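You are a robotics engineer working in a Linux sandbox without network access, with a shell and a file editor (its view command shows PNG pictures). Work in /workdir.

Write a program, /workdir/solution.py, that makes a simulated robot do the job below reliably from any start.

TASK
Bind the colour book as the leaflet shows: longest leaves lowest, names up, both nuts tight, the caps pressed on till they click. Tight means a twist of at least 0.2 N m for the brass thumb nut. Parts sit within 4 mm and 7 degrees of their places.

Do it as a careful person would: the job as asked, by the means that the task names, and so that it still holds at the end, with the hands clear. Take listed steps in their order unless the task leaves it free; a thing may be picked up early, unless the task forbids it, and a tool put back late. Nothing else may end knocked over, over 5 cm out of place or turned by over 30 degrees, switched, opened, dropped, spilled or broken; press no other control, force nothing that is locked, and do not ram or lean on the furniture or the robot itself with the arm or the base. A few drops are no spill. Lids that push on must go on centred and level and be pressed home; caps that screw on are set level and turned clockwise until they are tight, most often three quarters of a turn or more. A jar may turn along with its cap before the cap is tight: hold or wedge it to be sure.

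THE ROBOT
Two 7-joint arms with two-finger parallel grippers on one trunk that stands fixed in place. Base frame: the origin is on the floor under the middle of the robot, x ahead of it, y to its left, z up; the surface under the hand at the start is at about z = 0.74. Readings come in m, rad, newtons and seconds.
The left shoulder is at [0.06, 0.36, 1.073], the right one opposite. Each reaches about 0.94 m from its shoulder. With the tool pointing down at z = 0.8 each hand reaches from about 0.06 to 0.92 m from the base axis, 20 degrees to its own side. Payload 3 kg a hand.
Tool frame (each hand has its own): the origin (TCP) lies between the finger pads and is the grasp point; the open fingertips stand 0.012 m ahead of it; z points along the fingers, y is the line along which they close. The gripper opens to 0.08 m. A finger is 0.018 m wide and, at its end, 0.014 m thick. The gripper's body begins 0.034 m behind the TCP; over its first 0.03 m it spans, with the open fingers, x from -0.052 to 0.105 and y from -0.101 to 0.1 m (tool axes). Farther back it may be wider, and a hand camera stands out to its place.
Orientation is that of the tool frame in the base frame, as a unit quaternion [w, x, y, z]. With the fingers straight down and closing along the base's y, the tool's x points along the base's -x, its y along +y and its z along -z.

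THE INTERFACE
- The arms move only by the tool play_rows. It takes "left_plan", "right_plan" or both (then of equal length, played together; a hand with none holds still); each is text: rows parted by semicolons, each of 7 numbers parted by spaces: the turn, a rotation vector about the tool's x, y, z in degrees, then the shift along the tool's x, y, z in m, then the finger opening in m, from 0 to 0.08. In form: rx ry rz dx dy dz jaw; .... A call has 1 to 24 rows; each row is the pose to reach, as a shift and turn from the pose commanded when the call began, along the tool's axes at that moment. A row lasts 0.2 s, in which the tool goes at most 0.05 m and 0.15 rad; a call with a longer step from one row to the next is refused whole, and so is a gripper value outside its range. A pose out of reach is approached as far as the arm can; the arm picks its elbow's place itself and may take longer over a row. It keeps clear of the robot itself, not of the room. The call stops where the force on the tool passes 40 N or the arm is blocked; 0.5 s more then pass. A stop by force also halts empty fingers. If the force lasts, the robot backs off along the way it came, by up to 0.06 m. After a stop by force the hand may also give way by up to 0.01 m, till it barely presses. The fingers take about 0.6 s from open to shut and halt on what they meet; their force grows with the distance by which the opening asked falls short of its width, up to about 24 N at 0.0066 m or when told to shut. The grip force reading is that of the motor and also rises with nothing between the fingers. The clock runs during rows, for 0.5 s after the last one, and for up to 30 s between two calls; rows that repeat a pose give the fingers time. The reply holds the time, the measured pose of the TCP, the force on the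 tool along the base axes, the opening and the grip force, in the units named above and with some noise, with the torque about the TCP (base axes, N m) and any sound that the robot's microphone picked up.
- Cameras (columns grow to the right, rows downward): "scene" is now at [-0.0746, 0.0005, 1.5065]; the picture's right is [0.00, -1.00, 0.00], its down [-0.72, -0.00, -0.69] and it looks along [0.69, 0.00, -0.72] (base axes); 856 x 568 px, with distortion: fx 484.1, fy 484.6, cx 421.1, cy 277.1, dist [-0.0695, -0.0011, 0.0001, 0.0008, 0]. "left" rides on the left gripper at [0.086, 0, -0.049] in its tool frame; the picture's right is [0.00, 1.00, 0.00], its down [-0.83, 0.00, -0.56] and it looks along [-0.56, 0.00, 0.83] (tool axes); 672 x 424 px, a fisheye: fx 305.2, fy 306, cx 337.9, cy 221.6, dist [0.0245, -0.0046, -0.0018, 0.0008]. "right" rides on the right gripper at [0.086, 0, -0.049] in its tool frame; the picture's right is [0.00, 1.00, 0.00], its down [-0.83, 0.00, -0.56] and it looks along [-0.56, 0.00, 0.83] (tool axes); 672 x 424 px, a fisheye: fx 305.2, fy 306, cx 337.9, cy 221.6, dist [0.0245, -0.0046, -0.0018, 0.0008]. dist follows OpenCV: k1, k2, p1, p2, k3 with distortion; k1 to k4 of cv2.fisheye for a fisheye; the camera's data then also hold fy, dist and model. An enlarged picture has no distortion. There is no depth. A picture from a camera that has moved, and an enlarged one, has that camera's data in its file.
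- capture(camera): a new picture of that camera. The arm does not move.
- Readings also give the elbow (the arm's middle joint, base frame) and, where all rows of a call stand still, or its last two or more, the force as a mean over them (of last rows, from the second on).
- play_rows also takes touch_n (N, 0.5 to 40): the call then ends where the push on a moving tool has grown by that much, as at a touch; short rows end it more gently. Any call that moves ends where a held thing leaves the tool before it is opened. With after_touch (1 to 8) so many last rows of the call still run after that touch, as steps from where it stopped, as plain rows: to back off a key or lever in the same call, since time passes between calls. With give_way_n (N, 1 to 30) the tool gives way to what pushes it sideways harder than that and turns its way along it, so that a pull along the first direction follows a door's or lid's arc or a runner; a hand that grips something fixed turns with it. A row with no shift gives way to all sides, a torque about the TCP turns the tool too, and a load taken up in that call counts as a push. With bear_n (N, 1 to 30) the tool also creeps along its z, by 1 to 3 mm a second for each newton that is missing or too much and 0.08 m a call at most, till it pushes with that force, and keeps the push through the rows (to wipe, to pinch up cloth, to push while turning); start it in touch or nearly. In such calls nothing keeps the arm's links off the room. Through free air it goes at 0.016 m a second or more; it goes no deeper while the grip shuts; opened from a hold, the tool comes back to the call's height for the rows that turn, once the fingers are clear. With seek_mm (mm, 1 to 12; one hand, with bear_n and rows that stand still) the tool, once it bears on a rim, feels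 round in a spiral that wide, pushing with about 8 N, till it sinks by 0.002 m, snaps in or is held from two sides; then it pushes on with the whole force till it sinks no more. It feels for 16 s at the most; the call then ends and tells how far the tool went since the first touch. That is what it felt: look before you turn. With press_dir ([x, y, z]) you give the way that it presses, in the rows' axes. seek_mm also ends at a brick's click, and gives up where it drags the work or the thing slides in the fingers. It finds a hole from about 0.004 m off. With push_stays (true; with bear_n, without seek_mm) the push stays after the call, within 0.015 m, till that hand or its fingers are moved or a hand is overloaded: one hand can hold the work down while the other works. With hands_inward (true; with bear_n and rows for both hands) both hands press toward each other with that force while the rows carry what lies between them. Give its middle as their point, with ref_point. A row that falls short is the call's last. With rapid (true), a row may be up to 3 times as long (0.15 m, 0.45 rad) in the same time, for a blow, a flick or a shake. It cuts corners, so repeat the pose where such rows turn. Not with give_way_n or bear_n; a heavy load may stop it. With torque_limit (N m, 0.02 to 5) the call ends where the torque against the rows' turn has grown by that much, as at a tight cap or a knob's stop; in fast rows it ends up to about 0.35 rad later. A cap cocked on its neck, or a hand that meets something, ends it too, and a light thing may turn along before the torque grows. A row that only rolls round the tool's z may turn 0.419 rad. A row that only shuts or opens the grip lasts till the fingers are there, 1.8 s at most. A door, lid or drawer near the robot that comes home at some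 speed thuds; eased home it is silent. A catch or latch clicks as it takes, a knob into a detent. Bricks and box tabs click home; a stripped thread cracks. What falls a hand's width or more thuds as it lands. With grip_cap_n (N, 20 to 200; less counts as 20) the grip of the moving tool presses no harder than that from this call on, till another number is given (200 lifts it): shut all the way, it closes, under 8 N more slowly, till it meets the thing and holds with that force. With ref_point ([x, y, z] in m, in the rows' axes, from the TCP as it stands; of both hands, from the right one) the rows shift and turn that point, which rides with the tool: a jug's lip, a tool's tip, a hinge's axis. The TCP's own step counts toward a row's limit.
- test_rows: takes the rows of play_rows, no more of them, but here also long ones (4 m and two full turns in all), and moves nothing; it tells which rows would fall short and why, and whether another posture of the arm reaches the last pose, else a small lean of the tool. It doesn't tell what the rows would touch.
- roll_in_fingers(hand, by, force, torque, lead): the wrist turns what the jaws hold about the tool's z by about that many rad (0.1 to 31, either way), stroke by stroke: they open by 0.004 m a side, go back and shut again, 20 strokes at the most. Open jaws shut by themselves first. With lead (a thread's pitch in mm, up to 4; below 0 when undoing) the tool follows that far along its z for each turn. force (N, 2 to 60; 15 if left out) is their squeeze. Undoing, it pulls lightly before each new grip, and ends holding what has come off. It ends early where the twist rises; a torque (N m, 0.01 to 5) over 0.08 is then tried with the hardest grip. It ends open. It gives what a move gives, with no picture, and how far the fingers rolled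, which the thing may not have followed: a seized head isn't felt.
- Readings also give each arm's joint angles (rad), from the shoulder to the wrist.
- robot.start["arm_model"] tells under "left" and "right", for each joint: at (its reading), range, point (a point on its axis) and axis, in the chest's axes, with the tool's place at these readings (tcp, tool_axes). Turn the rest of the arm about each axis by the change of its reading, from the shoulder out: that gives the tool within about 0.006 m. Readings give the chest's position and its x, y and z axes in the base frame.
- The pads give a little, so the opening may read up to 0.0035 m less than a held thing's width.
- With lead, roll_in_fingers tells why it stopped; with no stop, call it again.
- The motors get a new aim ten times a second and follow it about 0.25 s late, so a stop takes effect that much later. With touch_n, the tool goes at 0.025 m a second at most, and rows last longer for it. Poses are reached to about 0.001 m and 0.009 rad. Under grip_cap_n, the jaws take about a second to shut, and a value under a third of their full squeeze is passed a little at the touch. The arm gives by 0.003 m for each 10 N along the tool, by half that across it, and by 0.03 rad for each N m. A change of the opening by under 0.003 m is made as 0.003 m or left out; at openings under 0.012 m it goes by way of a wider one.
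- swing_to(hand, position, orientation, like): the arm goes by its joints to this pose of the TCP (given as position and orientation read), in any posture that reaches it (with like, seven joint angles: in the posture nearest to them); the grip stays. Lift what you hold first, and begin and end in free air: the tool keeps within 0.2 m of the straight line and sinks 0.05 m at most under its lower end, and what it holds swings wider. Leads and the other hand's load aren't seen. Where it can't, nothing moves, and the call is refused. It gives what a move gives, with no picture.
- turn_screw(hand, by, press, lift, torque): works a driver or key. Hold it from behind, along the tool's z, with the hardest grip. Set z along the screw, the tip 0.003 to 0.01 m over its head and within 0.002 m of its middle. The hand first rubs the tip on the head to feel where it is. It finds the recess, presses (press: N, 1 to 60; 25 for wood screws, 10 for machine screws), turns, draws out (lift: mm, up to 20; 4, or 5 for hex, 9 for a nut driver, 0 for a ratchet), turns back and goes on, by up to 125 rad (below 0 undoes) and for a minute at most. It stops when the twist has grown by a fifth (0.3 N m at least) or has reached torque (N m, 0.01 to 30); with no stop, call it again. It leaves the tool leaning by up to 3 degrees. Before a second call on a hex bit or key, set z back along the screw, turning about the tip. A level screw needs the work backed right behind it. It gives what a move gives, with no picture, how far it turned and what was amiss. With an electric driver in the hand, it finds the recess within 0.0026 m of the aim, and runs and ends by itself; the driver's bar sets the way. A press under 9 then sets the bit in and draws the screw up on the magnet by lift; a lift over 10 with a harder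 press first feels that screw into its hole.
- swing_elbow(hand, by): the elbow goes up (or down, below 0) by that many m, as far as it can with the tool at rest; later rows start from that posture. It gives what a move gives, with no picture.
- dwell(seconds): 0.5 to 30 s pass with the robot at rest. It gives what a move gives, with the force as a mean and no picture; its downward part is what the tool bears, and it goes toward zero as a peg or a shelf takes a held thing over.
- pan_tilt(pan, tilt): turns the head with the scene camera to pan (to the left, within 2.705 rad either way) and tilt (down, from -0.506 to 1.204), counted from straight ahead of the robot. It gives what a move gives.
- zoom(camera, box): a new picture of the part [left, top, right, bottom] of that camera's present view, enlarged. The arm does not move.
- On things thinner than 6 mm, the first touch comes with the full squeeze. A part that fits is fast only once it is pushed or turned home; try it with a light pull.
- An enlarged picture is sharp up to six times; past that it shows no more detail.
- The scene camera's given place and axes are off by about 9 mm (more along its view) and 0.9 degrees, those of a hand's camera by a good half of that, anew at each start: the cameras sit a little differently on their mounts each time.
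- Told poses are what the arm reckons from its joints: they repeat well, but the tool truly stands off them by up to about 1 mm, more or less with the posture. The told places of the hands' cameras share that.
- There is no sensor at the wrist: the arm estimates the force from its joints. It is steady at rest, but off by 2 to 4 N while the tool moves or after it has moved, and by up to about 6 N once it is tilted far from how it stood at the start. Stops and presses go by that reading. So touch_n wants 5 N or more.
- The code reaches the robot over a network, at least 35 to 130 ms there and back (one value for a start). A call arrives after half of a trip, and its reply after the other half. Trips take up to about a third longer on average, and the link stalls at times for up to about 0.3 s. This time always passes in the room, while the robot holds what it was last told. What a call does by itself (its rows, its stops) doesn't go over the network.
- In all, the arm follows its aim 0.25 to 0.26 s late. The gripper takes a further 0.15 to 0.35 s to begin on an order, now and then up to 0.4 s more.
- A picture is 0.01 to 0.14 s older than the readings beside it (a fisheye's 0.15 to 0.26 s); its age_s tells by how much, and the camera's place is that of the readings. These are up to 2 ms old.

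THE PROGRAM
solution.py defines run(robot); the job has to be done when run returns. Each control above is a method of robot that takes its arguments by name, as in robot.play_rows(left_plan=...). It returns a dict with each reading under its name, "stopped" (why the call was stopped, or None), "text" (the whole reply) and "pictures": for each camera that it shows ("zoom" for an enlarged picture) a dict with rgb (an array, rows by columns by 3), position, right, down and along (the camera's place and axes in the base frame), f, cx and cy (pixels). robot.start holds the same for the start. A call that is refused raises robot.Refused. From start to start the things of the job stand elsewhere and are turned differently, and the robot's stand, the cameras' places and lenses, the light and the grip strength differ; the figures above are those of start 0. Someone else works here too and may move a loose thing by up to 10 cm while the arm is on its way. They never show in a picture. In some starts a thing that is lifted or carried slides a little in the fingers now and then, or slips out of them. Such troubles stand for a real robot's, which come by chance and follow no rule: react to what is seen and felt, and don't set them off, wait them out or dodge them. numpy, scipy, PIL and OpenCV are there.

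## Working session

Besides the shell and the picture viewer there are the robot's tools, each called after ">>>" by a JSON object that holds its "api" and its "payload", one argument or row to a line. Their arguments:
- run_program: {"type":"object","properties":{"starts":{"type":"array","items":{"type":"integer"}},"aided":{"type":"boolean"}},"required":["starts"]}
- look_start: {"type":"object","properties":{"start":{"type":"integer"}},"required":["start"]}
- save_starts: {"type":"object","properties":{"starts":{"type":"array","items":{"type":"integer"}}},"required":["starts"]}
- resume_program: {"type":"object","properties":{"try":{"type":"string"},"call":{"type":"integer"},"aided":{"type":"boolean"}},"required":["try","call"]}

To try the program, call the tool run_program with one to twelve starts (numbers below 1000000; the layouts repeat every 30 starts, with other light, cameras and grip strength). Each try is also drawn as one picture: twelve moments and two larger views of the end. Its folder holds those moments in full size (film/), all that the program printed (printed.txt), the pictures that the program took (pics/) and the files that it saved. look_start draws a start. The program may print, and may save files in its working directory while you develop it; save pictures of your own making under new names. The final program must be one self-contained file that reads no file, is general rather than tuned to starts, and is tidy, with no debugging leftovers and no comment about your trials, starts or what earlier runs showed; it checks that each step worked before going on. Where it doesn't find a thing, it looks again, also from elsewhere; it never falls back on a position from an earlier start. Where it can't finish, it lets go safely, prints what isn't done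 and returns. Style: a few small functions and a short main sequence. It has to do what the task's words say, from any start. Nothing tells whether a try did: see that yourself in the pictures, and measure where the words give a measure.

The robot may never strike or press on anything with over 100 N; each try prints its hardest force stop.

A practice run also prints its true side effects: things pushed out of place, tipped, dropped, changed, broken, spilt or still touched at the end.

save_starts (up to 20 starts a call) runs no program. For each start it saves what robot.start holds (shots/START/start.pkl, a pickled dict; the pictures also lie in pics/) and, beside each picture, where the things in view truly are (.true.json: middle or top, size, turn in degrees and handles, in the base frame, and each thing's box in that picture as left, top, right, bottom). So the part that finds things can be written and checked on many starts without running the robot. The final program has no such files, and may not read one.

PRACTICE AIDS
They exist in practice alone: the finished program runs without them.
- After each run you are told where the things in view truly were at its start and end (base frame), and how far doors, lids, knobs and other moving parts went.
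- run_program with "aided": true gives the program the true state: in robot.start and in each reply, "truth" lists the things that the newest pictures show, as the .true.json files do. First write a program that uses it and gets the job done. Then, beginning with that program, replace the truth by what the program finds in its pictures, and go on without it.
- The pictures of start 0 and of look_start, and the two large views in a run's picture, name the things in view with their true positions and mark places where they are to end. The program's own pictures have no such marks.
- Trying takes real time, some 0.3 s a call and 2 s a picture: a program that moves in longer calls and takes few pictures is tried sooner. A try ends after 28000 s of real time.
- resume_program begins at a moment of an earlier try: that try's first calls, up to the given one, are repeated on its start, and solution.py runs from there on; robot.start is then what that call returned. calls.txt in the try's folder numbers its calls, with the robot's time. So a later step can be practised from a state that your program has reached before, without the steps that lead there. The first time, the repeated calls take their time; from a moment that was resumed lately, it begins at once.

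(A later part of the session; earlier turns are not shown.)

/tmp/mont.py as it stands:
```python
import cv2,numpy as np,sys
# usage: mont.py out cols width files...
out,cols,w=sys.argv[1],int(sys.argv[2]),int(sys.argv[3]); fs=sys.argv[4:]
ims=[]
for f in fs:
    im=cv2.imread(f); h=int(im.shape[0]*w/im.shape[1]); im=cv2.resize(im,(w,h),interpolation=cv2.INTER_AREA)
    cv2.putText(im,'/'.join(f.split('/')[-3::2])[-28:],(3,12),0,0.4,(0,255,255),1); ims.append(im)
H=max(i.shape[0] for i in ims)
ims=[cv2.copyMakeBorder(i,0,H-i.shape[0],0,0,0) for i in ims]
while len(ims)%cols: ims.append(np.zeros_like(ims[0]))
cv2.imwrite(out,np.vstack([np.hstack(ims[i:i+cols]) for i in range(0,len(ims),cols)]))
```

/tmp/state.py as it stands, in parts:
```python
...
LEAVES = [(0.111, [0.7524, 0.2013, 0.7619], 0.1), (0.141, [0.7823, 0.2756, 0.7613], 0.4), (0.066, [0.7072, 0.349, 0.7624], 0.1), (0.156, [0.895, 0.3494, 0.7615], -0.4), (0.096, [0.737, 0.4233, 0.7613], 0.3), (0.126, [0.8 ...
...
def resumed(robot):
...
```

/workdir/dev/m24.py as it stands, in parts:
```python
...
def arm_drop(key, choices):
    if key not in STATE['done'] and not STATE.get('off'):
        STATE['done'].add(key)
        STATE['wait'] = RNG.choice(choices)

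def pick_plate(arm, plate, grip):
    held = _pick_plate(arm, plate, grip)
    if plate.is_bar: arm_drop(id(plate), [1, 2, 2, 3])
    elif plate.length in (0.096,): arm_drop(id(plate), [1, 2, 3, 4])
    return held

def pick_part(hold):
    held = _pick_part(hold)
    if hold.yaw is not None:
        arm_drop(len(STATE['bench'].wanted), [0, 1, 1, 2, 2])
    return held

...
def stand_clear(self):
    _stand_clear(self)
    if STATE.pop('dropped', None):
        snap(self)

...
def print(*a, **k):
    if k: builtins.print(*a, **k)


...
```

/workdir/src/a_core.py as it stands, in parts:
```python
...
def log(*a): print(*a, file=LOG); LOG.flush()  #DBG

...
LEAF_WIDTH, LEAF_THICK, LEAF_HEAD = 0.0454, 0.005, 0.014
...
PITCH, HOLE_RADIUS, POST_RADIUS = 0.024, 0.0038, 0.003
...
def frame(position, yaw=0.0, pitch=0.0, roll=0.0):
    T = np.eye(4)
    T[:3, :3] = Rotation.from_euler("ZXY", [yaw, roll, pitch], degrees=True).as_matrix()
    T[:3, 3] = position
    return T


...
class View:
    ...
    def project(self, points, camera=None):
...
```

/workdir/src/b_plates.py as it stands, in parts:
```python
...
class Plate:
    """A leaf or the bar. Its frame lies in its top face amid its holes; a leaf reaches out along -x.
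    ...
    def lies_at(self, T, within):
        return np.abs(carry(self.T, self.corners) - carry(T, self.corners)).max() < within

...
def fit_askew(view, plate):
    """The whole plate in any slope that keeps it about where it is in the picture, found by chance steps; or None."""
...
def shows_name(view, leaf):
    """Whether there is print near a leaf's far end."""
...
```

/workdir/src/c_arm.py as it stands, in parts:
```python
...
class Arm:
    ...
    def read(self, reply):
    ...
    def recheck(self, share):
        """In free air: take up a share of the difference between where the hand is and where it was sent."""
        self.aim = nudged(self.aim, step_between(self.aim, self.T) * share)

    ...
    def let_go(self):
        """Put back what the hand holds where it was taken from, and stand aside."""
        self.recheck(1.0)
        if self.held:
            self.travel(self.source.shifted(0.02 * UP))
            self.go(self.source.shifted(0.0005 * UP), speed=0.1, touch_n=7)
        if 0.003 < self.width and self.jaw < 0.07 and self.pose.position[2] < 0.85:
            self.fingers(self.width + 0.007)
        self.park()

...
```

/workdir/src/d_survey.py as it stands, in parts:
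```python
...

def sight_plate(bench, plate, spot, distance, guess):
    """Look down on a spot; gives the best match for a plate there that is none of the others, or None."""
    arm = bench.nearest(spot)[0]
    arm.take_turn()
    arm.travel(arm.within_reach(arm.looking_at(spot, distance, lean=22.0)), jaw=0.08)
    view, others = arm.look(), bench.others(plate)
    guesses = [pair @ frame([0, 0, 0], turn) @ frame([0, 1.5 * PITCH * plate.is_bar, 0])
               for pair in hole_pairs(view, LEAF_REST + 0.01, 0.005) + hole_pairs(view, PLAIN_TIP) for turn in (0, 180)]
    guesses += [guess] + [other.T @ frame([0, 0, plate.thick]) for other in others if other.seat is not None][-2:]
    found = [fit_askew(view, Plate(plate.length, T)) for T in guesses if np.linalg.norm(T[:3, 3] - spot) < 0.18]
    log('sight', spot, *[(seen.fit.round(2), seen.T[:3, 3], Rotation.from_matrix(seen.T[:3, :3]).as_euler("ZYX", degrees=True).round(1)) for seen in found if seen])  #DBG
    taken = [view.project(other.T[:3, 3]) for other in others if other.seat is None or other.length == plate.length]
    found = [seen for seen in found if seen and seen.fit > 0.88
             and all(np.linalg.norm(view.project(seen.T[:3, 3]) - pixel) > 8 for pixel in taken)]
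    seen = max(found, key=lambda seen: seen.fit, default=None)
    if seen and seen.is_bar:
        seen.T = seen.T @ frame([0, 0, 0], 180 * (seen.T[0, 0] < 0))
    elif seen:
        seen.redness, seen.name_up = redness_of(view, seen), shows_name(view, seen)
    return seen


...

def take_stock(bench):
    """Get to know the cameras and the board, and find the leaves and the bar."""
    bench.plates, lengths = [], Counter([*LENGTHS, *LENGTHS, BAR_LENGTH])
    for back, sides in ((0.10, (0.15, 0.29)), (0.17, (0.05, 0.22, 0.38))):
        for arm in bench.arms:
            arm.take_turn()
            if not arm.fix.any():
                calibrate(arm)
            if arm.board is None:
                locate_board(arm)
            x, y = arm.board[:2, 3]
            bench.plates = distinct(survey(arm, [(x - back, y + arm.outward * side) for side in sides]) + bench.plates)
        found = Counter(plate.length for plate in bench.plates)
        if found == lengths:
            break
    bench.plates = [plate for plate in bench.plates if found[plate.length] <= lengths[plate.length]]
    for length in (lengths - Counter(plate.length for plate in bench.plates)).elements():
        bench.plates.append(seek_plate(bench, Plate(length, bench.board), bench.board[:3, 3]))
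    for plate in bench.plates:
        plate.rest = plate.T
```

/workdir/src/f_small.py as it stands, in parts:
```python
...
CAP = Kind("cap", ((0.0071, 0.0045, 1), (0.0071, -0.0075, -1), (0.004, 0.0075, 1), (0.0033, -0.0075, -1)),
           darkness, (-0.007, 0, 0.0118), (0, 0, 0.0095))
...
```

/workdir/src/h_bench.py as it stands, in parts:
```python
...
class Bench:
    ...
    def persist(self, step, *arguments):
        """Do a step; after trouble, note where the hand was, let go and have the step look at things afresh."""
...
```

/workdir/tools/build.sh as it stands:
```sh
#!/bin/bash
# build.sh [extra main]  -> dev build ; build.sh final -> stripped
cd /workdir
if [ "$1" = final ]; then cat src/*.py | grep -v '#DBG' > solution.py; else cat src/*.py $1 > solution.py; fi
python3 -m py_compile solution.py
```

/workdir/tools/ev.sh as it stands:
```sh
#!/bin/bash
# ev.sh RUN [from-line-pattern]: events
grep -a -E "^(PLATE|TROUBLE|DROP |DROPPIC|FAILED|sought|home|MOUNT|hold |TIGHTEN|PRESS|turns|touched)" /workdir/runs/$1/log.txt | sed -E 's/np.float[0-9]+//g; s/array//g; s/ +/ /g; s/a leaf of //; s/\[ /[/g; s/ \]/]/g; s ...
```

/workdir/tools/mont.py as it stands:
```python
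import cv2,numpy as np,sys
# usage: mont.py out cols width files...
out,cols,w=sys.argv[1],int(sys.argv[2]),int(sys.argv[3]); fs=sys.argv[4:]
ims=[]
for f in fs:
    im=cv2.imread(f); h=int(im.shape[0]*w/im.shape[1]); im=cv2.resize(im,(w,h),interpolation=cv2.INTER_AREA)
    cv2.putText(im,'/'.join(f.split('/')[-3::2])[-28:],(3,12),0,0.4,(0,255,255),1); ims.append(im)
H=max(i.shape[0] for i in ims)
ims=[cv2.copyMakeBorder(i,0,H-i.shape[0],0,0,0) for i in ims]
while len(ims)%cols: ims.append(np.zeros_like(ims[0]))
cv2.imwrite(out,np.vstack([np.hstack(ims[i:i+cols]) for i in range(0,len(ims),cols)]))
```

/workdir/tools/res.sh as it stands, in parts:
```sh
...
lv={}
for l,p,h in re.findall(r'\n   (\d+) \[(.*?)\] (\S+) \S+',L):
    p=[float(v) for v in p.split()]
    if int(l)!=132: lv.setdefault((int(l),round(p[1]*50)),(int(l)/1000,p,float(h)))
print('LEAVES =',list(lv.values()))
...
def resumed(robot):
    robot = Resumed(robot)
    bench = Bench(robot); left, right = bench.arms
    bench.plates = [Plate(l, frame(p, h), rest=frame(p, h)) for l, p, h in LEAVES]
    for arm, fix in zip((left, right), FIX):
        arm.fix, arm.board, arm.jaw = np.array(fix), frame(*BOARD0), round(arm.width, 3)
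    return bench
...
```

```bash
cd /workdir; grep -a -n -E "^(sight|sought|TROUBLE|  shot|   seated|fit_board)" runs/059_start12/log.txt | awk -F: '$1>200' | sed -E 's/np.float[0-9]+//g; s/array//g; s/ +/ /g' | sed -n '/shot 5[0-9]/,$p' | head -60 | cut -c1-260
```

```text
285: shot 50
286: seated [ 0.0551 0.4375 -0.0474 0.1597 0.498 0.6485] [1. 1. 1. 0.81 0.75]
291: shot 51
302: shot 52
305:fit_board [0.7816 0.0206 0.7609] 0.02 96 0.99
308: shot 53
313: shot 54
314: seated [-0.007 0.437 0.2574 0.2765 -0.0736 0.5013] [1. 1. 1. 0.94 0.88]
319: shot 55
330: shot 56
333:fit_board [0.7813 0.0204 0.7608] 0.04 96 0.98
336:TROUBLE dropped on purpose
345: shot 57
347:fit_board [0.7824 0.0207 0.7605] -2.0 192 0.51
351: shot 58
353:fit_board [0.7783 0.0204 0.7607] 8.35 192 0.53
356: shot 59
359: shot 60
362: shot 61
365: shot 62
368: shot 63
372: shot 64
374:fit_board [0.7134 0.2636 0.7611] 39.05 192 0.39
377: shot 65
380: shot 66
383: shot 67
386: shot 68
389: shot 69
393: shot 70
395:fit_board [0.7131 0.2182 0.7606] -14.28 192 0.42
396: shot 71
397: seated None [0.91 0.59 0.07 0.44 0.25]
400: shot 72
401:sight [0.7448 0.0566 0.7605] ((0.95), ([ 0.7824, -0.0125, 0.7874]), ([-0.4, 1.5, 5.1])) ((0.75), ([0.6694, 0.0497, 0.7764]), ([ 84.9, -11.8, -6. ])) ((0.76), ([0.6646, 0.0492, 0.7713]), ([-93.6, -2.6, -66.7])) ((0.93), ([0.7713, 0.0561, 0.8214]), ([ -3.5, 
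405: shot 73
406:sight [ 0.7484 -0.012 0.7889] ((0.94), ([ 0.7828, -0.0182, 0.7845]), ([-0.2, 2.6, 9.8])) ((0.81), ([ 0.7853, -0.1196, 0.7447]), ([179. , -1.7, 18.6])) ((0.94), ([ 0.7827, -0.0182, 0.7873]), ([-0.1, 0.6, 11.7])) ((0.92), ([ 0.7827, -0.0182, 0.7876]), ([-0.1
407:sought a leaf of 96 mm [ 0.7828 -0.0182 0.7845] [-0.2 2.6 9.8] False 0.007556244
415:TROUBLE a leaf of 96 mm is not to be gripped
421: shot 74
423:fit_board [0.7822 0.0205 0.7606] -2.15 192 0.58
427: shot 75
429:fit_board [0.778 0.0205 0.7606] 8.39 192 0.54
432: shot 76
435: shot 77
438: shot 78
441: shot 79
444: shot 80
448: shot 81
450:fit_board [0.7179 0.2166 0.7605] -14.55 192 0.48
453: shot 82
456: shot 83
459: shot 84
462: shot 85
465: shot 86
469: shot 87
471:fit_board [0.7242 0.2974 0.7603] 38.1 192 0.28
472: shot 88
473: seated None [0.82 0.69 0.06 0.31 0.44]
477: shot 89
478:sight [ 0.7116 -0.0196 0.7605] ((0.84), ([ 0.6676, -0.0171, 0.7725]), ([179.3, 10. , -0.7])) ((0.91), ([ 0.7868, -0.1149, 0.7525]), ([176.9, -7. , 15.1])) ((0.96), ([0.7722, 0.054 , 0.8168]), ([ -3.5, -24.3, 0.5])) ((0.92), ([ 0.7817, -0.0183, 0.7876]), ([
```

```bash
cd /workdir; python3 - <<'E'
p='src/d_survey.py'; s=open(p).read()
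old=s[s.index("    taken = [view.project(other.T[:3, 3])"):s.index("    seen = max(found, key=lambda seen: seen.fit")]
new='''    found = [seen for seen in found if seen and seen.fit > 0.88 and not any(mistaken(view, seen, other) for other in others)]
'''
s=s.replace(old,new)
s=s.replace('''def sight_plate(''','''def mistaken(view, seen, other):
    """Whether what looks like a plate is in truth another one; on a stack, only its name tells it from the leaf below."""
    if np.linalg.norm(view.project(seen.T[:3, 3]) - view.project(other.T[:3, 3])) > 8:
        return False
    return other.seat is None or other.length == seen.length or not shows_name(view, seen)


def sight_plate(''')
open(p,'w').write(s)
p='src/c_arm.py'; s=open(p).read()
s=s.replace('''and stand aside."""
        self.recheck(1.0)
''','''and stand aside."""
''')
open(p,'w').write(s)
p='tools/res.sh'; s=open(p).read()
s=s.replace('''for l,p,h in re.findall(r'\\n   (\\d+) \\[(.*?)\\] (\\S+) \\S+',L):''','''for l,p,h,r in re.findall(r'\\n   (\\d+) \\[(.*?)\\] (\\S+) (\\S+)',L):''')
s=s.replace("if int(l)!=132: lv.setdefault((int(l),round(p[1]*50)),(int(l)/1000,p,float(h)))","if all(np.linalg.norm(np.subtract(p,q[1]))>.02 for q in lv.values()): lv[len(lv)]=(int(l)/1000,p,float(h),float(r))")
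s=s.replace("[Plate(l, frame(p, h), rest=frame(p, h)) for l, p, h in LEAVES]","sorted([Plate(l, frame(p, h), r, rest=frame(p, h)) for l, p, h, r in LEAVES], key=lambda plate: (plate.is_bar, -plate.length, plate.redness))")
s=s.replace("b=re.findall(r'fit_board \\[(.*?)\\] (\\S+)',L)[-1]","b=[b for b in re.findall(r'fit_board \\[(.*?)\\] (\\S+) \\d+ (\\S+)',L) if float(b[2])>.85][-1]")
open(p,'w').write(s)
E
cat > dev/m25.py <<'E'

def run(robot):
    bench = resumed(robot)
    try:
        for k, leaf in enumerate(bench.plates[:10]):
            seat = frame([0, (-1) ** k * 1.5 * PITCH, (k // 2 + 1) * LEAF_THICK])
            if k < 8:
                leaf.seat = seat
            else:
                bench.persist(lay_plate, leaf, seat)
    except Trouble as trouble:
        log('FAILED', trouble)
    bench.stand_clear()

_sight, N = sight_plate, [0]
def sight_plate(*a):
    N[0] += 1
    if N[0] > 14:
        raise KeyError('too many looks')
    return _sight(*a)
E
tools/res.sh 059_start12 dev/m25.py; cat /tmp/state.py | head -6 | cut -c1-1500; grep -n -E "zoom.*scene|scene" runs/059_start12/calls.txt | head; sed -n 336,344p runs/059_start12/log.txt | cut -c1-200
```

```text
FIX = [[-0.005527457741066041, -0.0010314895879286487, 0.0017470745812463238, 0.0028973, -0.0003271, -0.0063827], [-0.010157816246606997, 0.007524114405347554, -0.0037262779530078936, 0.0096169, 0.0016532, -0.0079879]]
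BOARD0 = [0.7813, 0.0204, 0.7608] , 0.04
LEAVES = [(0.111, [0.7016, 0.1513, 0.7619], -0.1, 0.25), (0.066, [0.6566, 0.2989, 0.7623], 0.0, -0.25), (0.156, [0.8444, 0.299, 0.7616], 0.0, -0.56), (0.096, [0.6864, 0.3731, 0.7614], 0.2, -0.34), (0.111, [0.8442, 0.1514, 0.7618], 0.1, -0.43), (0.141, [0.7316, 0.2254, 0.7611], 0.2, 0.42), (0.126, [0.8446, 0.3732, 0.7612], 0.2, 0.36), (0.081, [0.8444, 0.2254, 0.7615], 0.3, -0.0), (0.132, [0.5876, 0.0209, 0.7627], 0.2, 0.0), (0.096, [0.6869, -0.2589, 0.7625], 0.1, 0.11), (0.126, [0.8447, -0.2592, 0.7618], -0.0, -0.49), (0.156, [0.8451, -0.1865, 0.7615], 0.1, 0.43), (0.081, [0.8451, -0.1124, 0.7625], -0.2, -0.31), (0.141, [0.7325, -0.1117, 0.7613], -0.3, -0.61), (0.066, [0.6568, -0.1845, 0.7618], 0.1, -0.13)]

TROUBLE dropped on purpose
    l 2 err [0. 0. 0.] 0.0 0.0 at [0.7448 0.0566 0.834 ] 0 25 -0.1 f [-0.1 -0.5  0.3] w 0.0602 0.0 j [ 0.9  0.9 -0.5  1.7  0.4  0.3 -2.9] 361.5   
    l 6 err [ 0.  -0.5  0.2] 0.0 0.0 at [0.7448 0.0561 0.9302] 0 25 -0.1 f [ 0.6  0.4 -1.1] w 0.0602 0.0 j [ 1.   0.7 -0.6  1.7  0.4  0.5 -2.9] 363.2   
    l 13 err [2.2 0.6 1. ] -0.5 -0.1 at [0.6222 0.4606 0.981 ] 40 10 -0.0 f [ 1.3 -2.1 -1.4] w 0.0602 0.1 j [ 0.9  0.3 -1.1  2.2  0.2  0.7 -2.8] 366.4   
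   swing [0.62   0.4601 0.9802] [40.0292 10.2328 -0.0646] [-0.079, 0.11, -0.086, 2.227, -0.131, 0.656, -2.505] 368.9 None
DROPPIC 1
PLATE a leaf of 96 mm [0.    0.036 0.025] [0.7448 0.0566 0.7605]
    l 14 err [-1.  -0.4  0.5] 0.1 -0.3 at [0.738  0.0231 0.8705] 0 28 -0.3 f [1.9 1.5 1.1] w 0.0602 0.0 j [ 0.4  0.7  0.   1.6 -0.6  0.4 -2.1] 372.3   
    l 4 err [-0.1 -0.3  0.2] 0.1 -0.2 at [0.7389 0.0232 0.8315] 0 28 -0.4 f [1.3 0.5 0.6] w 0.0602 0.0 j [ 0.4  0.8  0.   1.6 -0.7  0.3 -2.1] 373.7   
```

```bash
cd /workdir; grep -n -E " 36[5-9]\.| 37[0-3]\." runs/059_start12/calls.txt | cut -c1-140; head -3 runs/059_start12/calls.txt | cut -c1-140
```

```text
236:236 366.4 s play_rows
237:237 368.9 s swing_to
238:238 368.9 s zoom
239:239 372.3 s play_rows
240:240 373.7 s play_rows
241:241 373.7 s zoom
1 1.4 s play_rows
2 4.5 s play_rows
3 7.7 s play_rows
```

>>> {"api": "resume_program", "payload": {
  "try": "059_start12",
  "call": 237
}}

```text
start 12: the program crashed; ended at 719 s after 89 calls; force stops 0; side effects: none; picture: runs/060_start12/film.png
truly, at the start (base frame, m): clay shade leaf middle [0.796, 0.372, 0.759], turned -90.0 degrees; sage shade leaf middle [0.653, 0.372, 0.759], turned -90.0 degrees; pine shade leaf middle [0.781, 0.298, 0.759], turned -90.0 degrees; mist shade leaf middle [0.638, 0.298, 0.759], turned -90.0 degrees; peach shade leaf middle [0.819, 0.224, 0.759], turned -90.0 degrees; brick shade leaf middle [0.676, 0.224, 0.759], turned -90.0 degrees; moss shade leaf middle [0.804, 0.15, 0.759], turned -90.0 degrees; amber shade leaf middle [0.661, 0.15, 0.759], turned -90.0 degrees; willow shade leaf middle [0.819, -0.11, 0.759], turned -90.0 degrees; ivy shade leaf middle [0.676, -0.11, 0.759], turned -90.0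 degrees; rust shade leaf middle [0.781, -0.184, 0.759], turned -90.0 degrees; shell shade leaf middle [0.638, -0.184, 0.759], turned -90.0 degrees; fern shade leaf middle [0.796, -0.258, 0.759], turned -90.0 degrees; apricot shade leaf middle [0.653, -0.258, 0.759], turned -90.0 degrees; clamp bar middle [0.588, 0.02, 0.76], turned -90.0 degrees; brass thumb nut middle [0.537, -0.274, 0.752], turned -95.0 degrees
truly, at the end (base frame, m): clay shade leaf middle [0.734, -0.016, 0.773], turned -90.0 degrees; sage shade leaf middle [0.653, 0.372, 0.759], turned -89.0 degrees; pine shade leaf middle [0.719, 0.055, 0.763], turned -90.0 degrees; mist shade leaf middle [0.638, 0.298, 0.759], turned -90.0 degrees; peach shade leaf middle [0.819, 0.224, 0.759], turned -90.0 degrees; brick shade leaf middle [0.726, -0.016, 0.768], turned -90.0 degrees; moss shade leaf middle [0.741, 0.056, 0.778], turned -90.0 degrees; amber shade leaf middle [0.741, -0.016, 0.778], turned -90.0 degrees; willow shade leaf middle [0.819, -0.11, 0.759], turned -90.0 degrees; ivy shade leaf middle [0.727, 0.056, 0.768], turned -90.0 degrees; rust shade leaf middle [0.719, -0.017, 0.763], turned -90.0 degrees; shell shade leaf middle [0.638, -0.184, 0.759], turned -90.0 degrees; fern shade leaf middle [0.734, 0.056, 0.773], turned -90.0 degrees; apricot shade leaf middle [0.653, -0.258, 0.759], turned -90.0 degrees; clamp bar middle [0.588, 0.02, 0.76], turned -90.0 degrees; brass thumb nut middle [0.537, -0.274, 0.752], turned -95.0 degrees
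Trouble: a leaf of 96 mm is no longer where it was.
Traceback (most recent call last):
  File "solution.py", line 1881, in run
    bench.persist(lay_plate, leaf, seat)
    ~~~~~~~~~~~~~^^^^^^^^^^^^^^^^^^^^^^^
  File "solution.py", line 1804, in persist
    return step(self, *arguments)
  File "solution.py", line 1190, in lay_plate
    recover(bench, plate, seat)
    ~~~~~~~^^^^^^^^^^^^^^^^^^^^
  File "solution.py", line 1172, in recover
    seen = seek_plate(bench, plate, near)
  File "solution.py", line 921, in seek_plate
    second = first and sight_plate(bench, plate, first.middle, 0.175, first.T)
                       ~~~~~~~~~~~^^^^^^^^^^^^^^^^^^^^^^^^^^^^^^^^^^^^^^^^^^^^
  File "solution.py", line 1890, in sight_plate
    raise KeyError('too many looks')
KeyError: 'too many looks'
```

```bash
cd /workdir; grep -a -E "^(sight|sought|TROUBLE|home|   seated|PLATE)" runs/060_start12/log.txt | sed -E 's/np.float[0-9]+//g; s/array//g; s/ +/ /g; s/\(0\.[0-7][0-9]?\), \(\[[^]]*\]\), \(\[[^]]*\]\)//g; s/\(\) //g' | cut -c1-330
```

```text
PLATE a leaf of 96 mm [0. 0.036 0.025] None
TROUBLE a leaf of 96 mm is no longer where it was
PLATE a leaf of 96 mm [0. 0.036 0.025] [0.6495 0.3727 0.7605]
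 seated None [0. 0.48 0.11 0.5 0.47]
sight [0.6495 0.3727 0.7605] ()
sight [0.631 0.3803 0.7608] ()
sight [0.751 0.3804 0.7608]
sight [0.6311 0.2603 0.7608]
sight [0.7511 0.2604 0.7608]
sight [0.6312 0.1403 0.7608]
sight [0.7512 0.1404 0.7608] ((0.82), ([0.781 , 0.2289, 0.7485]), ([-180. , -0.1, -18. ])) ((0.94), ([ 0.7827, -0.0085, 0.789 ]), ([-0.7, 0.9, 3.7]))
sight [0.6313 0.0203 0.7608]
sight [0.7513 0.0204 0.7608] ((0.94), ([ 0.7826, -0.0144, 0.7862]), ([-0.2, 2.7, 7.5])) ((0.92), ([ 0.7833, -0.1223, 0.7373]), ([179.6, -0.9, 17.1])) ((0.99), ([0.7706, 0.0555, 0.8191]), ([ -3.6, -25.3, 0.6])) ((0.93), ([ 0.7828, -0.0139, 0.7898]), ([0.1, 0.4, 9.2])) ((0.94), ([ 0.7826, -0.0144, 0.7863]), ([-0.2, 2.7, 7.5]))
sight [0.7399 0.0574 0.8046] ((0.94), ([ 0.7813, -0.012 , 0.7883]), ([-0.2, 1. , 5.8])) ((0.82), ([ 0.6502, -0.022 , 0.7479]), ([ 4.5, -39.3, -0.3])) ((0.94), ([ 0.7859, -0.1249, 0.74 ]), ([177.5, -2.8, 7.5])) ((0.93), ([0.7708, 0.0561, 0.8211]), ([ -3.4, -25.5, 0. ])) ((0.93), ([0.7708, 0.0561, 0.821 ]), ([ -3.4, -25.5, 0.1])) 
sight [ 0.6314 -0.0997 0.7608] ((1.0), ([ 0.6864, -0.2607, 0.7613]), ([-0.4, 0.1, 0.7]))
sight [ 0.7514 -0.0996 0.7608] ((0.93), ([ 0.7833, -0.0196, 0.7875]), ([ 0.6, 1.3, -3.8])) ((0.91), ([0.7714, 0.0548, 0.8182]), ([ -3.8, -24.9, -0.5])) ((0.93), ([ 0.7832, -0.0189, 0.7858]), ([ 1. , 2.3, -3.3])) ((0.93), ([ 0.7833, -0.0193, 0.7868]), ([ 0.8, 1.7, -3.7]))
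sight [0.7407 0.0568 0.8038] ((0.94), ([ 0.7813, -0.0114, 0.7884]), ([-0.2, 1.1, 5.8])) ((0.95), ([ 0.7862, -0.1306, 0.7326]), ([-178.9, 1.4, 9.6])) ((0.95), ([0.7707, 0.0567, 0.8212]), ([ -3.4, -25.6, -0. ])) ((0.95), ([0.7707, 0.0566, 0.8213]), ([ -3.4, -25.6, 0.1])) ((0.94), ([ 0.7813, -0.0115, 0.7883]), ([-0.3, 1.2, 5.7]))
sought a leaf of 96 mm [0.7707 0.0567 0.8212] [ -3.4 -25.6 -0. ] True 0.12379193
home left 0.0 [-0.0336 0. -0.006 ] 0.0 0 0
sight [0.6524 0.373 0.7614] ((1.0), ([0.6858, 0.3736, 0.7638]), ([ 0.6, -1.9, -0.5]))
```

```bash
cd /workdir; python3 - <<'E'
p='src/d_survey.py'; s=open(p).read()
old='''    if np.linalg.norm(view.project(seen.T[:3, 3]) - view.project(other.T[:3, 3])) > 8:
        return False
'''
new='''    gaps = view.project([seen.T[:3, 3], seen.middle]) - view.project([other.T[:3, 3], other.middle])
    if np.linalg.norm(gaps, axis=1).min() > 8:
        return False
'''
assert old in s; s=s.replace(old,new)
old='''    guesses += [guess] + [other.T @ frame([0, 0, plate.thick]) for other in others if other.seat is not None][-2:]
    found = [fit_askew(view, Plate(plate.length, T)) for T in guesses if np.linalg.norm(T[:3, 3] - spot) < 0.18]
'''
new='''    guesses += [plate.T] + [other.T @ frame([0, 0, plate.thick]) for other in others if other.seat is not None][-2:]
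    found = [fit_askew(view, Plate(plate.length, T)) for T in guesses if np.linalg.norm(T[:3, 3] - spot) < 0.18]
'''
print(s[s.index('def sight_plate'):s.index('def take_stock')])
open(p,'w').write(s)
E
```

```text
def sight_plate(bench, plate, spot, distance, guess):
    """Look down on a spot; gives the best match for a plate there that is none of the others, or None."""
    arm = bench.nearest(spot)[0]
    arm.take_turn()
    arm.travel(arm.within_reach(arm.looking_at(spot, distance, lean=22.0)), jaw=0.08)
    view, others = arm.look(), bench.others(plate)
    guesses = [pair @ frame([0, 0, 0], turn) @ frame([0, 1.5 * PITCH * plate.is_bar, 0])
               for pair in hole_pairs(view, LEAF_REST + 0.01, 0.005) + hole_pairs(view, PLAIN_TIP) for turn in (0, 180)]
    guesses += [guess] + [other.T @ frame([0, 0, plate.thick]) for other in others if other.seat is not None][-2:]
    found = [fit_askew(view, Plate(plate.length, T)) for T in guesses if np.linalg.norm(T[:3, 3] - spot) < 0.18]
    log('sight', spot, *[(seen.fit.round(2), seen.T[:3, 3], Rotation.from_matrix(seen.T[:3, :3]).as_euler("ZYX", degrees=True).round(1)) for seen in found if seen])  #DBG
    found = [seen for seen in found if seen and seen.fit > 0.88 and not any(mistaken(view, seen, other) for other in others)]
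    seen = max(found, key=lambda seen: seen.fit, default=None)
    if seen and seen.is_bar:
        seen.T = seen.T @ frame([0, 0, 0], 180 * (seen.T[0, 0] < 0))
    elif seen:
        seen.redness, seen.name_up = redness_of(view, seen), shows_name(view, seen)
    return seen


def seek_plate(bench, plate, near):
    """Look for a plate near a place and then all over the tray, where it may lie on anything; two views must agree."""
    spots = [carry(bench.board, [x, y, 0]) for x in (-0.15, -0.03) for y in np.linspace(-0.36, 0.36, 7)]
    for spot in [near] + sorted(spots, key=lambda spot: np.linalg.norm(spot - near)):
        first = sight_plate(bench, plate, spot, 0.23, plate.T)
        second = first and sight_plate(bench, plate, first.middle, 0.175, first.T)
        if second and second.lies_at(first.T, 0.012):
            log('sought', plate.name, second.T[:3, 3], Rotation.from_matrix(second.T[:3, :3]).as_euler("ZYX", degrees=True).round(1), second.name_up, getattr(second, 'print', 0))  #DBG
            return second
    raise Trouble(f"{plate.name} is not to be found")
```

```bash
cd /workdir; python3 - <<'E'
p='src/d_survey.py'; s=open(p).read()
s=s.replace("seen = max(found, key=lambda seen: seen.fit, default=None)","seen = max(found, key=lambda seen: (seen.lies_at(guess, 0.012), seen.fit), default=None)")
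open(p,'w').write(s)
s=open('dev/m24.py').read()
s=s.replace("    if plate.is_bar: arm_drop(id(plate), [1, 2, 2, 3])\n    elif plate.length in (0.096,): arm_drop(id(plate), [1, 2, 3, 4])\n","")
s=s.replace("if hold.yaw is not None:","if hold.yaw is not None and hold.part.kind is CAP:").replace("[0, 1, 1, 2, 2]","[0, 0, 1, 2]")
open('dev/m26.py','w').write(s)
E
tools/build.sh dev/m26.py && echo ok
```

```text
ok
```

>>> {"api": "run_program", "payload": {
  "starts": [2,18]
}}

```text
start 2: the program ran to its end; ended at 2026 s after 1234 calls; force stops 0; side effects: none; picture: runs/061_start2/film.png
truly, at the start (base frame, m): clay shade leaf middle [0.846, 0.422, 0.759], turned -90.0 degrees; sage shade leaf middle [0.703, 0.422, 0.759], turned -90.0 degrees; pine shade leaf middle [0.831, 0.348, 0.759], turned -90.0 degrees; mist shade leaf middle [0.688, 0.348, 0.759], turned -90.0 degrees; peach shade leaf middle [0.869, 0.274, 0.759], turned -90.0 degrees; brick shade leaf middle [0.726, 0.274, 0.759], turned -90.0 degrees; moss shade leaf middle [0.854, 0.2, 0.759], turned -90.0 degrees; amber shade leaf middle [0.711, 0.2, 0.759], turned -90.0 degrees; willow shade leaf middle [0.868, -0.06, 0.759], turned -90.0 degrees; ivy shade leaf middle [0.725, -0.06, 0.759], turned -90.0 degrees; rust shade leaf middle [0.831, -0.134, 0.759], turned -90.0 degrees; shell shade leaf middle [0.688, -0.134, 0.759], turned -90.0 degrees; fern shade leaf middle [0.846, -0.208, 0.759], turned -90.0 degrees; apricot shade leaf middle [0.703, -0.208, 0.759], turned -90.0 degrees; clamp bar middle [0.638, 0.07, 0.76], turned -90.0 degrees; brass thumb nut middle [0.86, -0.339, 0.751], turned 54.0 degrees
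truly, at the end (base frame, m): clay shade leaf middle [0.782, 0.031, 0.773], turned -91.0 degrees; sage shade leaf middle [0.798, 0.103, 0.783], turned -91.0 degrees; pine shade leaf middle [0.768, 0.104, 0.763], turned -91.0 degrees; mist shade leaf middle [0.812, 0.103, 0.793], turned -90.0 degrees; peach shade leaf middle [0.804, 0.031, 0.788], turned -90.0 degrees; brick shade leaf middle [0.774, 0.031, 0.768], turned -91.0 degrees; moss shade leaf middle [0.79, 0.103, 0.778], turned -91.0 degrees; amber shade leaf middle [0.789, 0.032, 0.778], turned -91.0 degrees; willow shade leaf middle [0.805, 0.103, 0.788], turned -90.0 degrees; ivy shade leaf middle [0.775, 0.104, 0.768], turned -90.0 degrees; rust shade leaf middle [0.767, 0.032, 0.763], turned -91.0 degrees; shell shade leaf middle [0.812, 0.03, 0.793], turned -89.0 degrees; fern shade leaf middle [0.783, 0.103, 0.773], turned -90.0 degrees; apricot shade leaf middle [0.797, 0.031, 0.783], turned -90.0 degrees; clamp bar middle [0.831, 0.067, 0.799], turned -90.0 degrees; brass thumb nut middle [0.832, 0.115, 0.81], turned -95.0 degrees
bound

start 18: the program ran to its end; ended at 1979 s after 1206 calls; force stops 0; side effects: none; picture: runs/061_start18/film.png
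truly, at the start (base frame, m): clay shade leaf middle [0.796, 0.472, 0.759], turned -90.0 degrees; sage shade leaf middle [0.653, 0.472, 0.759], turned -90.0 degrees; pine shade leaf middle [0.781, 0.398, 0.759], turned -90.0 degrees; mist shade leaf middle [0.638, 0.398, 0.759], turned -90.0 degrees; peach shade leaf middle [0.819, 0.324, 0.759], turned -90.0 degrees; brick shade leaf middle [0.676, 0.324, 0.759], turned -90.0 degrees; moss shade leaf middle [0.804, 0.25, 0.759], turned -90.0 degrees; amber shade leaf middle [0.661, 0.25, 0.759], turned -90.0 degrees; willow shade leaf middle [0.818, -0.01, 0.759], turned -90.0 degrees; ivy shade leaf middle [0.675, -0.01, 0.759], turned -90.0 degrees; rust shade leaf middle [0.781, -0.084, 0.759], turned -90.0 degrees; shell shade leaf middle [0.638, -0.084, 0.759], turned -90.0 degrees; fern shade leaf middle [0.796, -0.158, 0.759], turned -90.0 degrees; apricot shade leaf middle [0.653, -0.158, 0.759], turned -90.0 degrees; clamp bar middle [0.588, 0.12, 0.76], turned -90.0 degrees; brass thumb nut middle [0.541, -0.267, 0.75], turned -107.0 degrees
truly, at the end (base frame, m): clay shade leaf middle [0.734, 0.084, 0.773], turned -89.0 degrees; sage shade leaf middle [0.748, 0.155, 0.783], turned -89.0 degrees; pine shade leaf middle [0.719, 0.155, 0.763], turned -89.0 degrees; mist shade leaf middle [0.763, 0.156, 0.793], turned -90.0 degrees; peach shade leaf middle [0.756, 0.083, 0.788], turned -89.0 degrees; brick shade leaf middle [0.727, 0.084, 0.768], turned -89.0 degrees; moss shade leaf middle [0.741, 0.156, 0.778], turned -89.0 degrees; amber shade leaf middle [0.742, 0.083, 0.778], turned -89.0 degrees; willow shade leaf middle [0.756, 0.155, 0.788], turned -89.0 degrees; ivy shade leaf middle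 [0.726, 0.155, 0.768], turned -89.0 degrees; rust shade leaf middle [0.72, 0.083, 0.763], turned -89.0 degrees; shell shade leaf middle [0.764, 0.083, 0.793], turned -88.0 degrees; fern shade leaf middle [0.733, 0.155, 0.773], turned -90.0 degrees; apricot shade leaf middle [0.749, 0.083, 0.783], turned -89.0 degrees; clamp bar middle [0.782, 0.119, 0.799], turned -90.0 degrees; brass thumb nut middle [0.782, 0.168, 0.81], turned 104.0 degrees
bound
```

```bash
cd /workdir; tools/ev.sh 061_start2 | grep -v "None$"; echo; tools/ev.sh 061_start18 | grep -v "None$"; python3 tools/mont.py /tmp/d.png 2 700 runs/061_start2/drop*.jpg runs/061_start18/drop*.jpg
```

```text
hold right nut [0.661 -0.376 0.751] 3.0 [0. 25. 0.] -0.349 [-0.004 0. 0.008]
hold right nut [0.858 -0.341 0.754] 82.9 [-111. -20. 0.] None [0.000 0. 0.008]
hold left nut [0.715 -0.060 0.759] 1.9 [-35. 25. 0.] 0.069 [-0.004 0. 0.008]
TIGHTEN left
touched [-0.455 -0.288 -0.049]
turns 6.4
TIGHTEN right
touched [-0.544 0.211 -1.7]
turns 6.400
hold right cap [0.650 -0.313 0.757] 2.1 [18. 25. 0.] 18.280 [-0.007 -0. 0.011]
DROP 5 9 [0.787 -0.137 0.801]
DROPPIC 1
MOUNT cap [0. -0.024 0.054] [0.799 -0.121 0.760]
hold right cap [0.774 -0.095 0.757] 51.5 [-91. -25. 0.] None [0.000 0. 0.009]
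hold left cap [0.711 -0.058 0.757] 2.3 [51. 25. 0.] 0.213 [-0.007 0. 0.011]
PRESS left
hold right cap [0.697 -0.372 0.748] 60.6 [-101. 42. 0.] None [-0.001 0. 0.011]
hold left cap [0.716 -0.062 0.758] 2.3 [50. 25. 0.] -0.074 [-0.007 0. 0.011]
DROP 7 10 [0.802 -0.059 0.801]
DROPPIC 2
MOUNT cap [0. 0.024 0.054] [0.804 -0.059 0.760]
hold right cap [0.796 -0.058 0.757] 8.1 [37. 42. 0.] 10.101 [-0.007 -0. 0.011]
PRESS left

hold right nut [0.551 -0.209 0.759] 2.4 [-72. 25. 0.] -0.271 [-0.004 0. 0.008]
hold right nut [0.539 -0.266 0.752] 32.7 [2. 36. 0.] None [0. 0. 0.008]
TROUBLE the right hand does not get to [0.535 -0.267 0.789]
MOUNT nut [0. 0.048 0.056] [0.536 -0.266 0.760]
hold left nut [0.539 -0.266 0.752] 31.9 [-0. 20. 0.] None [-0. 0. 0.008]
hold left nut [0.666 -0.008 0.758] 2.4 [-11. 25. 0.] 0.024 [-0.004 0. 0.008]
TIGHTEN left
touched [-0.431 0.130 0.296]
turns 6.4
TIGHTEN right
touched [-0.432 0.578 -2.055]
turns 6.4
hold left cap [0.574 -0.100 0.757] 2.5 [52. 25. 0.] 0.232 [-0.007 0. 0.011]
DROP 0 5 [0.755 -0.070 0.815]
DROPPIC 1
MOUNT cap [0. -0.024 0.054] [0.755 -0.070 0.760]
hold right cap [0.773 -0.324 0.748] 3.1 [-121. 25. 0.] 0.168 [-0.007 0. 0.011]
PRESS left
hold left cap [0.753 -0.069 0.757] 3.8 [39. 33. 0.] -0.102 [-0.007 0. 0.011]
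DROP 0 5 [0.749 -0.069 0.815]
DROPPIC 2
MOUNT cap [0. 0.024 0.054] [0.748 -0.070 0.760]
hold left cap [0.752 -0.070 0.757] 1.6 [-18. 25. 0.] 0.776 [-0.007 0. 0.011]
TROUBLE a cap is no longer where it was
MOUNT cap [0. 0.024 0.054] [0.752 -0.070 0.760]
hold left cap [0.717 -0.116 0.757] 2.8 [31. 42. 0.] 0.002 [-0.007 -0. 0.011]
PRESS left
```

View /workdir/runs/061_start18/film.png

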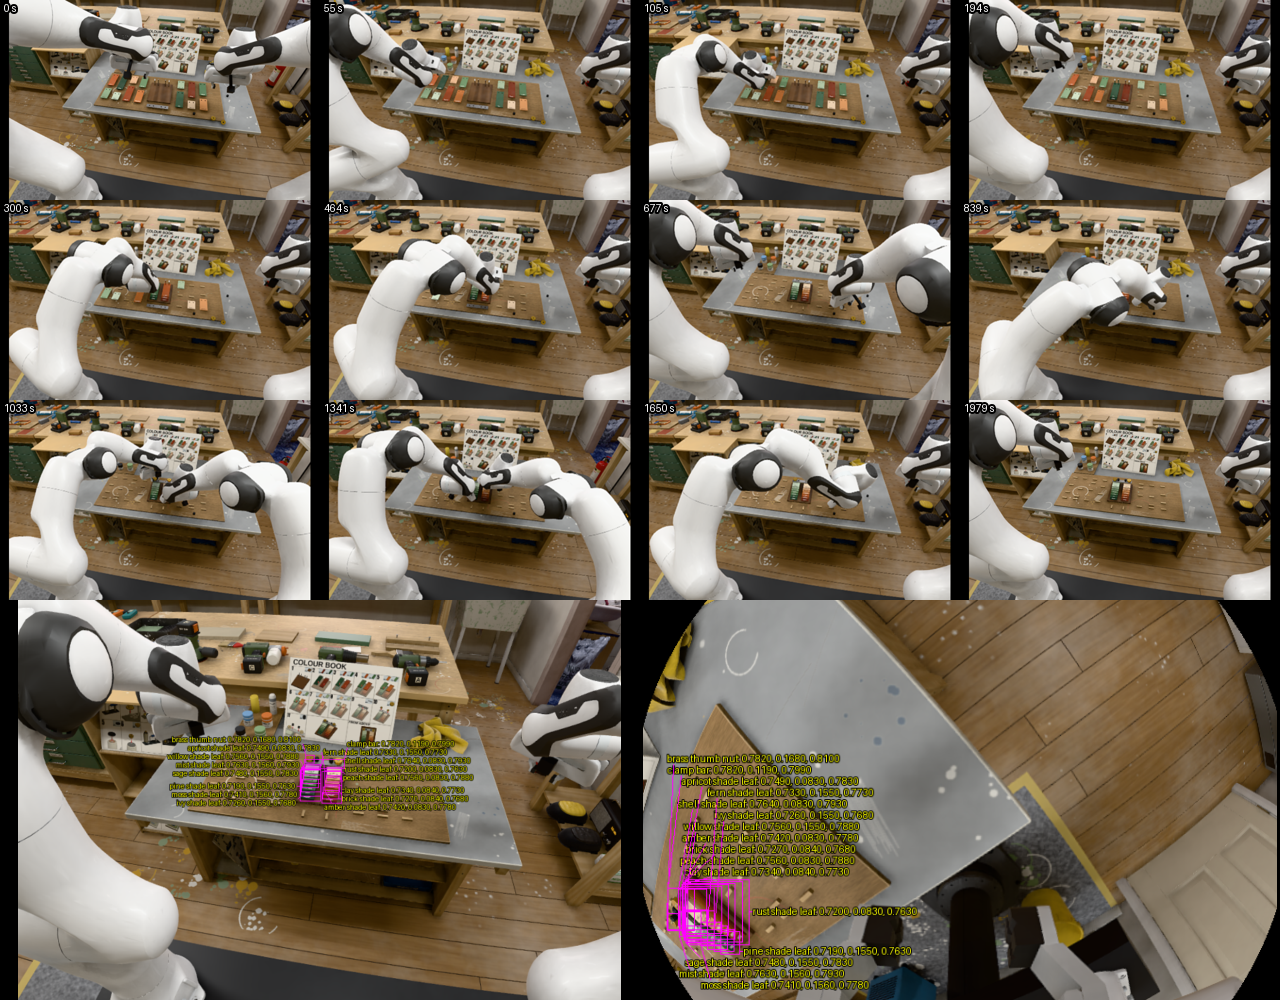

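```bash
cd /workdir; grep -a -B8 -A8 "TROUBLE the right hand does not get" runs/061_start18/log.txt | cut -c1-250; echo; grep -a -B22 -A3 "TROUBLE a cap is no longer" runs/061_start18/log.txt | cut -c1-200
```

```text
  shot 101
fit_part nut [0.7829 0.072  0.8186] tilt 0 to 0 score 0.76
   on post [-0.0025 -0.0655  6.1095]
MOUNT nut [0.     0.048  0.0565] None
hold right nut [ 0.5396 -0.2664  0.7529] 32.7 [ 2. 36.  0.] None [0.    0.    0.008]
    r 13 err [-0.1 -0.6  0.3] 0.0 -0.1 at [ 0.5348 -0.2672  0.8703] 3 36 -0.1 f [ 2.2  1.3 -1.5] w 0.0395 0.0 j [ 1.2  0.5 -1.1  2.7 -0.7 -0.6 -2.2] 709.6   
   SHORT ['right hand out of reach, approached as far as the arm can: row 2 (row 2: joint 6 at its end (1 is at the shoulder); short by 0.025 m and 0.0 rad)']
    r 5 err [ 1.3 -0.1 45.6] 0.0 -0.1 at [ 0.5362 -0.2667  0.8349] 3 36 -0.1 f [ 0.9  0.2 -0.2] w 0.0395 0.0 j [ 0.7  0.4 -0.4  2.7 -0.  -0.6 -2.8] 711.1  out of reach 
TROUBLE the right hand does not get to [ 0.535 -0.267  0.789]
    r 2 err [-0.3 -0.1 -0.7] 0.0 0.0 at [ 0.5359 -0.2668  0.8342] 3 36 -0.1 f [1.1 0.  0.5] w 0.0465 0.1 j [ 0.7  0.4 -0.4  2.7 -0.  -0.6 -2.8] 712.3   
    r 6 err [-0.6  0.7 -0.7] 0.0 0.0 at [ 0.5353 -0.2661  0.9293] 3 36 -0.1 f [1.6 0.3 0.8] w 0.0465 0.1 j [ 1.1  0.1 -0.7  2.8  0.5 -0.3 -3.3] 714.1   
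    r 10 err [ 0.7  0.  -0.4] -0.0 -0.0 at [ 0.6207 -0.46    0.9796] -40 10 -0.2 f [ 0.5  1.  -1.1] w 0.0465 0.0 j [ 1.2  0.5 -1.4  2.2  0.6  0.8 -3. ] 717.0   
   swing [ 0.6193 -0.4596  0.9802] [-40.0362  10.0184  -0.0135] [-0.075, 0.11, -0.087, 2.227, -0.129, 0.658, -2.508] 719.9 None
MOUNT nut [0.     0.048  0.0565] [ 0.5362 -0.2667  0.7605]
    l 12 err [-0.1 -0.9  1.2] -0.1 0.2 at [0.7435 0.1166 0.8712] 0 28 -0.2 f [ 1.4 -1.2  1.8] w 0.0302 0.0 j [ 0.3  0.7  0.   1.8 -0.7  0.3 -2.2] 723.0   
    l 4 err [-0.4  0.   0.9] -0.1 0.2 at [0.7432 0.1175 0.84  ] 0 28 -0.2 f [-0.3 -2.2  2.6] w 0.0302 0.0 j [ 0.3  0.7  0.   1.8 -0.7  0.2 -2.2] 724.4   
  shot 102

  shot 152
    r 8 err [-0.1  0.1  0.3] 0.0 0.0 at [ 0.5801 -0.3057  0.8921] 0 28 0.0 f [2.3 0.3 0.6] w 0.0797 0.1 j [ 0.   0.2 -0.1  2.5 -1.2 -0.1 -2. ] 1835.4   
  shot 153
likely nut 1.48(0.786,0.070) 0.75(1.019,-0.328) 0.65(0.993,-0.373) 0.59(0.499,-0.209) 0.55(0.503,-0.144) 0.43(0.615,-0.435) 0.38(0.995,-0.507)
likely cap 2.19(0.751,-0.072) 1.10(0.984,-0.236) 0.46(0.507,-0.118) 0.40(0.508,-0.077) 0.36(0.507,-0.251) 0.34(0.984,-0.273) 0.32(1.025,-0.327)
    r 9 err [ 0.3 -0.2  0.8] -0.1 -0.2 at [ 0.7119 -0.084   0.8458] 23 30 0.3 f [2.7 3.6 0.7] w 0.0398 0.0 j [ 0.   0.7  0.3  1.8 -1.   0.1 -2.4] 1838.4   
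    r 4 err [0.3 0.4 0.6] -0.1 -0.2 at [ 0.7119 -0.0834  0.8246] 23 30 0.3 f [1.8 1.9 1.2] w 0.0398 0.2 j [ 0.1  0.8  0.3  1.8 -1.   0.1 -2.4] 1839.9   
  shot 154
    r 4 err [-0.1  0.4  0.6] 0.0 0.0 at [ 0.7118 -0.083   0.8456] 23 30 0.3 f [ 2.8  2.2 -0.5] w 0.0398 0.0 j [ 0.   0.7  0.3  1.8 -1.   0.1 -2.4] 1841.4   
    r 20 err [ 0.4 -0.5  0.2] 0.0 -0.1 at [ 0.7504 -0.1093  0.845 ] -97 -15 0.1 f [0.1 2.5 1.5] w 0.0398 0.0 j [ 0.1  0.8  0.3  1.5  0.   0.7 -1.2] 1846.0   
  shot 155
    r 19 err [-0.4  0.1  0.3] 0.2 0.1 at [ 0.7185 -0.0523  0.8451] -217 -15 -0.1 f [3.1 1.1 0.8] w 0.0398 0.1 j [ 0.8  0.8 -0.5  1.6  0.1  0.7  1.1] 1850.5   
  shot 156
fit_part cap [ 0.752  -0.0701  0.7574] tilt 0 to 162 score 0.75
hold left cap [ 0.752  -0.0701  0.7574] 1.6 [-18.  25.   0.] 0.7760617006018474 [-0.007   0.      0.0118]
    r 5 err [0.2 0.  0.5] 0.0 0.0 at [ 0.7187 -0.0523  0.9305] -217 -15 -0.1 f [1.9 0.4 0.2] w 0.0398 0.0 j [ 0.9  0.7 -0.5  1.6  0.1  0.8  1.1] 1853.5   
    r 15 err [-0.6  0.5 -0.5] 0.0 0.1 at [ 0.6687 -0.2557  0.9546] -129 -2 -0.1 f [1.9 0.9 0.2] w 0.0398 0.1 j [ 0.4  0.3 -0.2  2.   0.1  0.8 -0.8] 1857.2   
    r 15 err [-0.8  0.6  0.7] -0.3 0.0 at [ 0.6192 -0.4594  0.9807] -40 10 0.3 f [ 2.5  1.  -0.5] w 0.0398 0.0 j [ 0.   0.1 -0.2  2.2 -0.1  0.7 -2.5] 1860.8   
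    l 16 err [-1.8 -0.7 -1.1] -0.3 0.2 at [ 0.7515 -0.0712  0.8689] -18 25 0.1 f [ 1.5 -2.2  3.5] w 0.0279 0.1 j [ 0.4  0.9  0.3  1.3 -0.6  0.5 -2.5] 1864.6   
    l 5 err [-1.2 -0.4 -0.7] -0.2 0.3 at [ 0.7521 -0.0709  0.8003] -18 25 0.2 f [1.1 0.7 3.7] w 0.0279 0.0 j [ 0.4  1.1  0.2  1.2 -0.6  0.5 -2.5] 1866.2   
  shot 157
fit_part cap [ 0.7494 -0.0763  0.7574] tilt 28 to 56 score 0.19
TROUBLE a cap is no longer where it was
    l 2 err [-0.8 -0.3 -0.4] -0.2 0.2 at [ 0.7521 -0.0709  0.8004] -18 25 0.2 f [1.1 0.7 3.7] w 0.0349 0.1 j [ 0.4  1.1  0.2  1.2 -0.6  0.5 -2.5] 1868.0   
    l 6 err [-0.5 -0.4 -0.5] 0.0 0.0 at [ 0.7516 -0.0713  0.9295] -18 25 0.2 f [ 2.2 -3.5  3. ] w 0.0349 0.1 j [ 0.4  0.8  0.3  1.3 -0.5  0.6 -2.6] 1869.8   
    l 16 err [-0.5  0.6  0.5] -0.2 0.1 at [0.6195 0.4606 0.9805] 40 10 0.1 f [ 1.1 -4.9  2.1] w 0.0349 0.0 j [-0.2  0.1  0.1  2.2 -0.2  0.7 -2.5] 1873.6   
```

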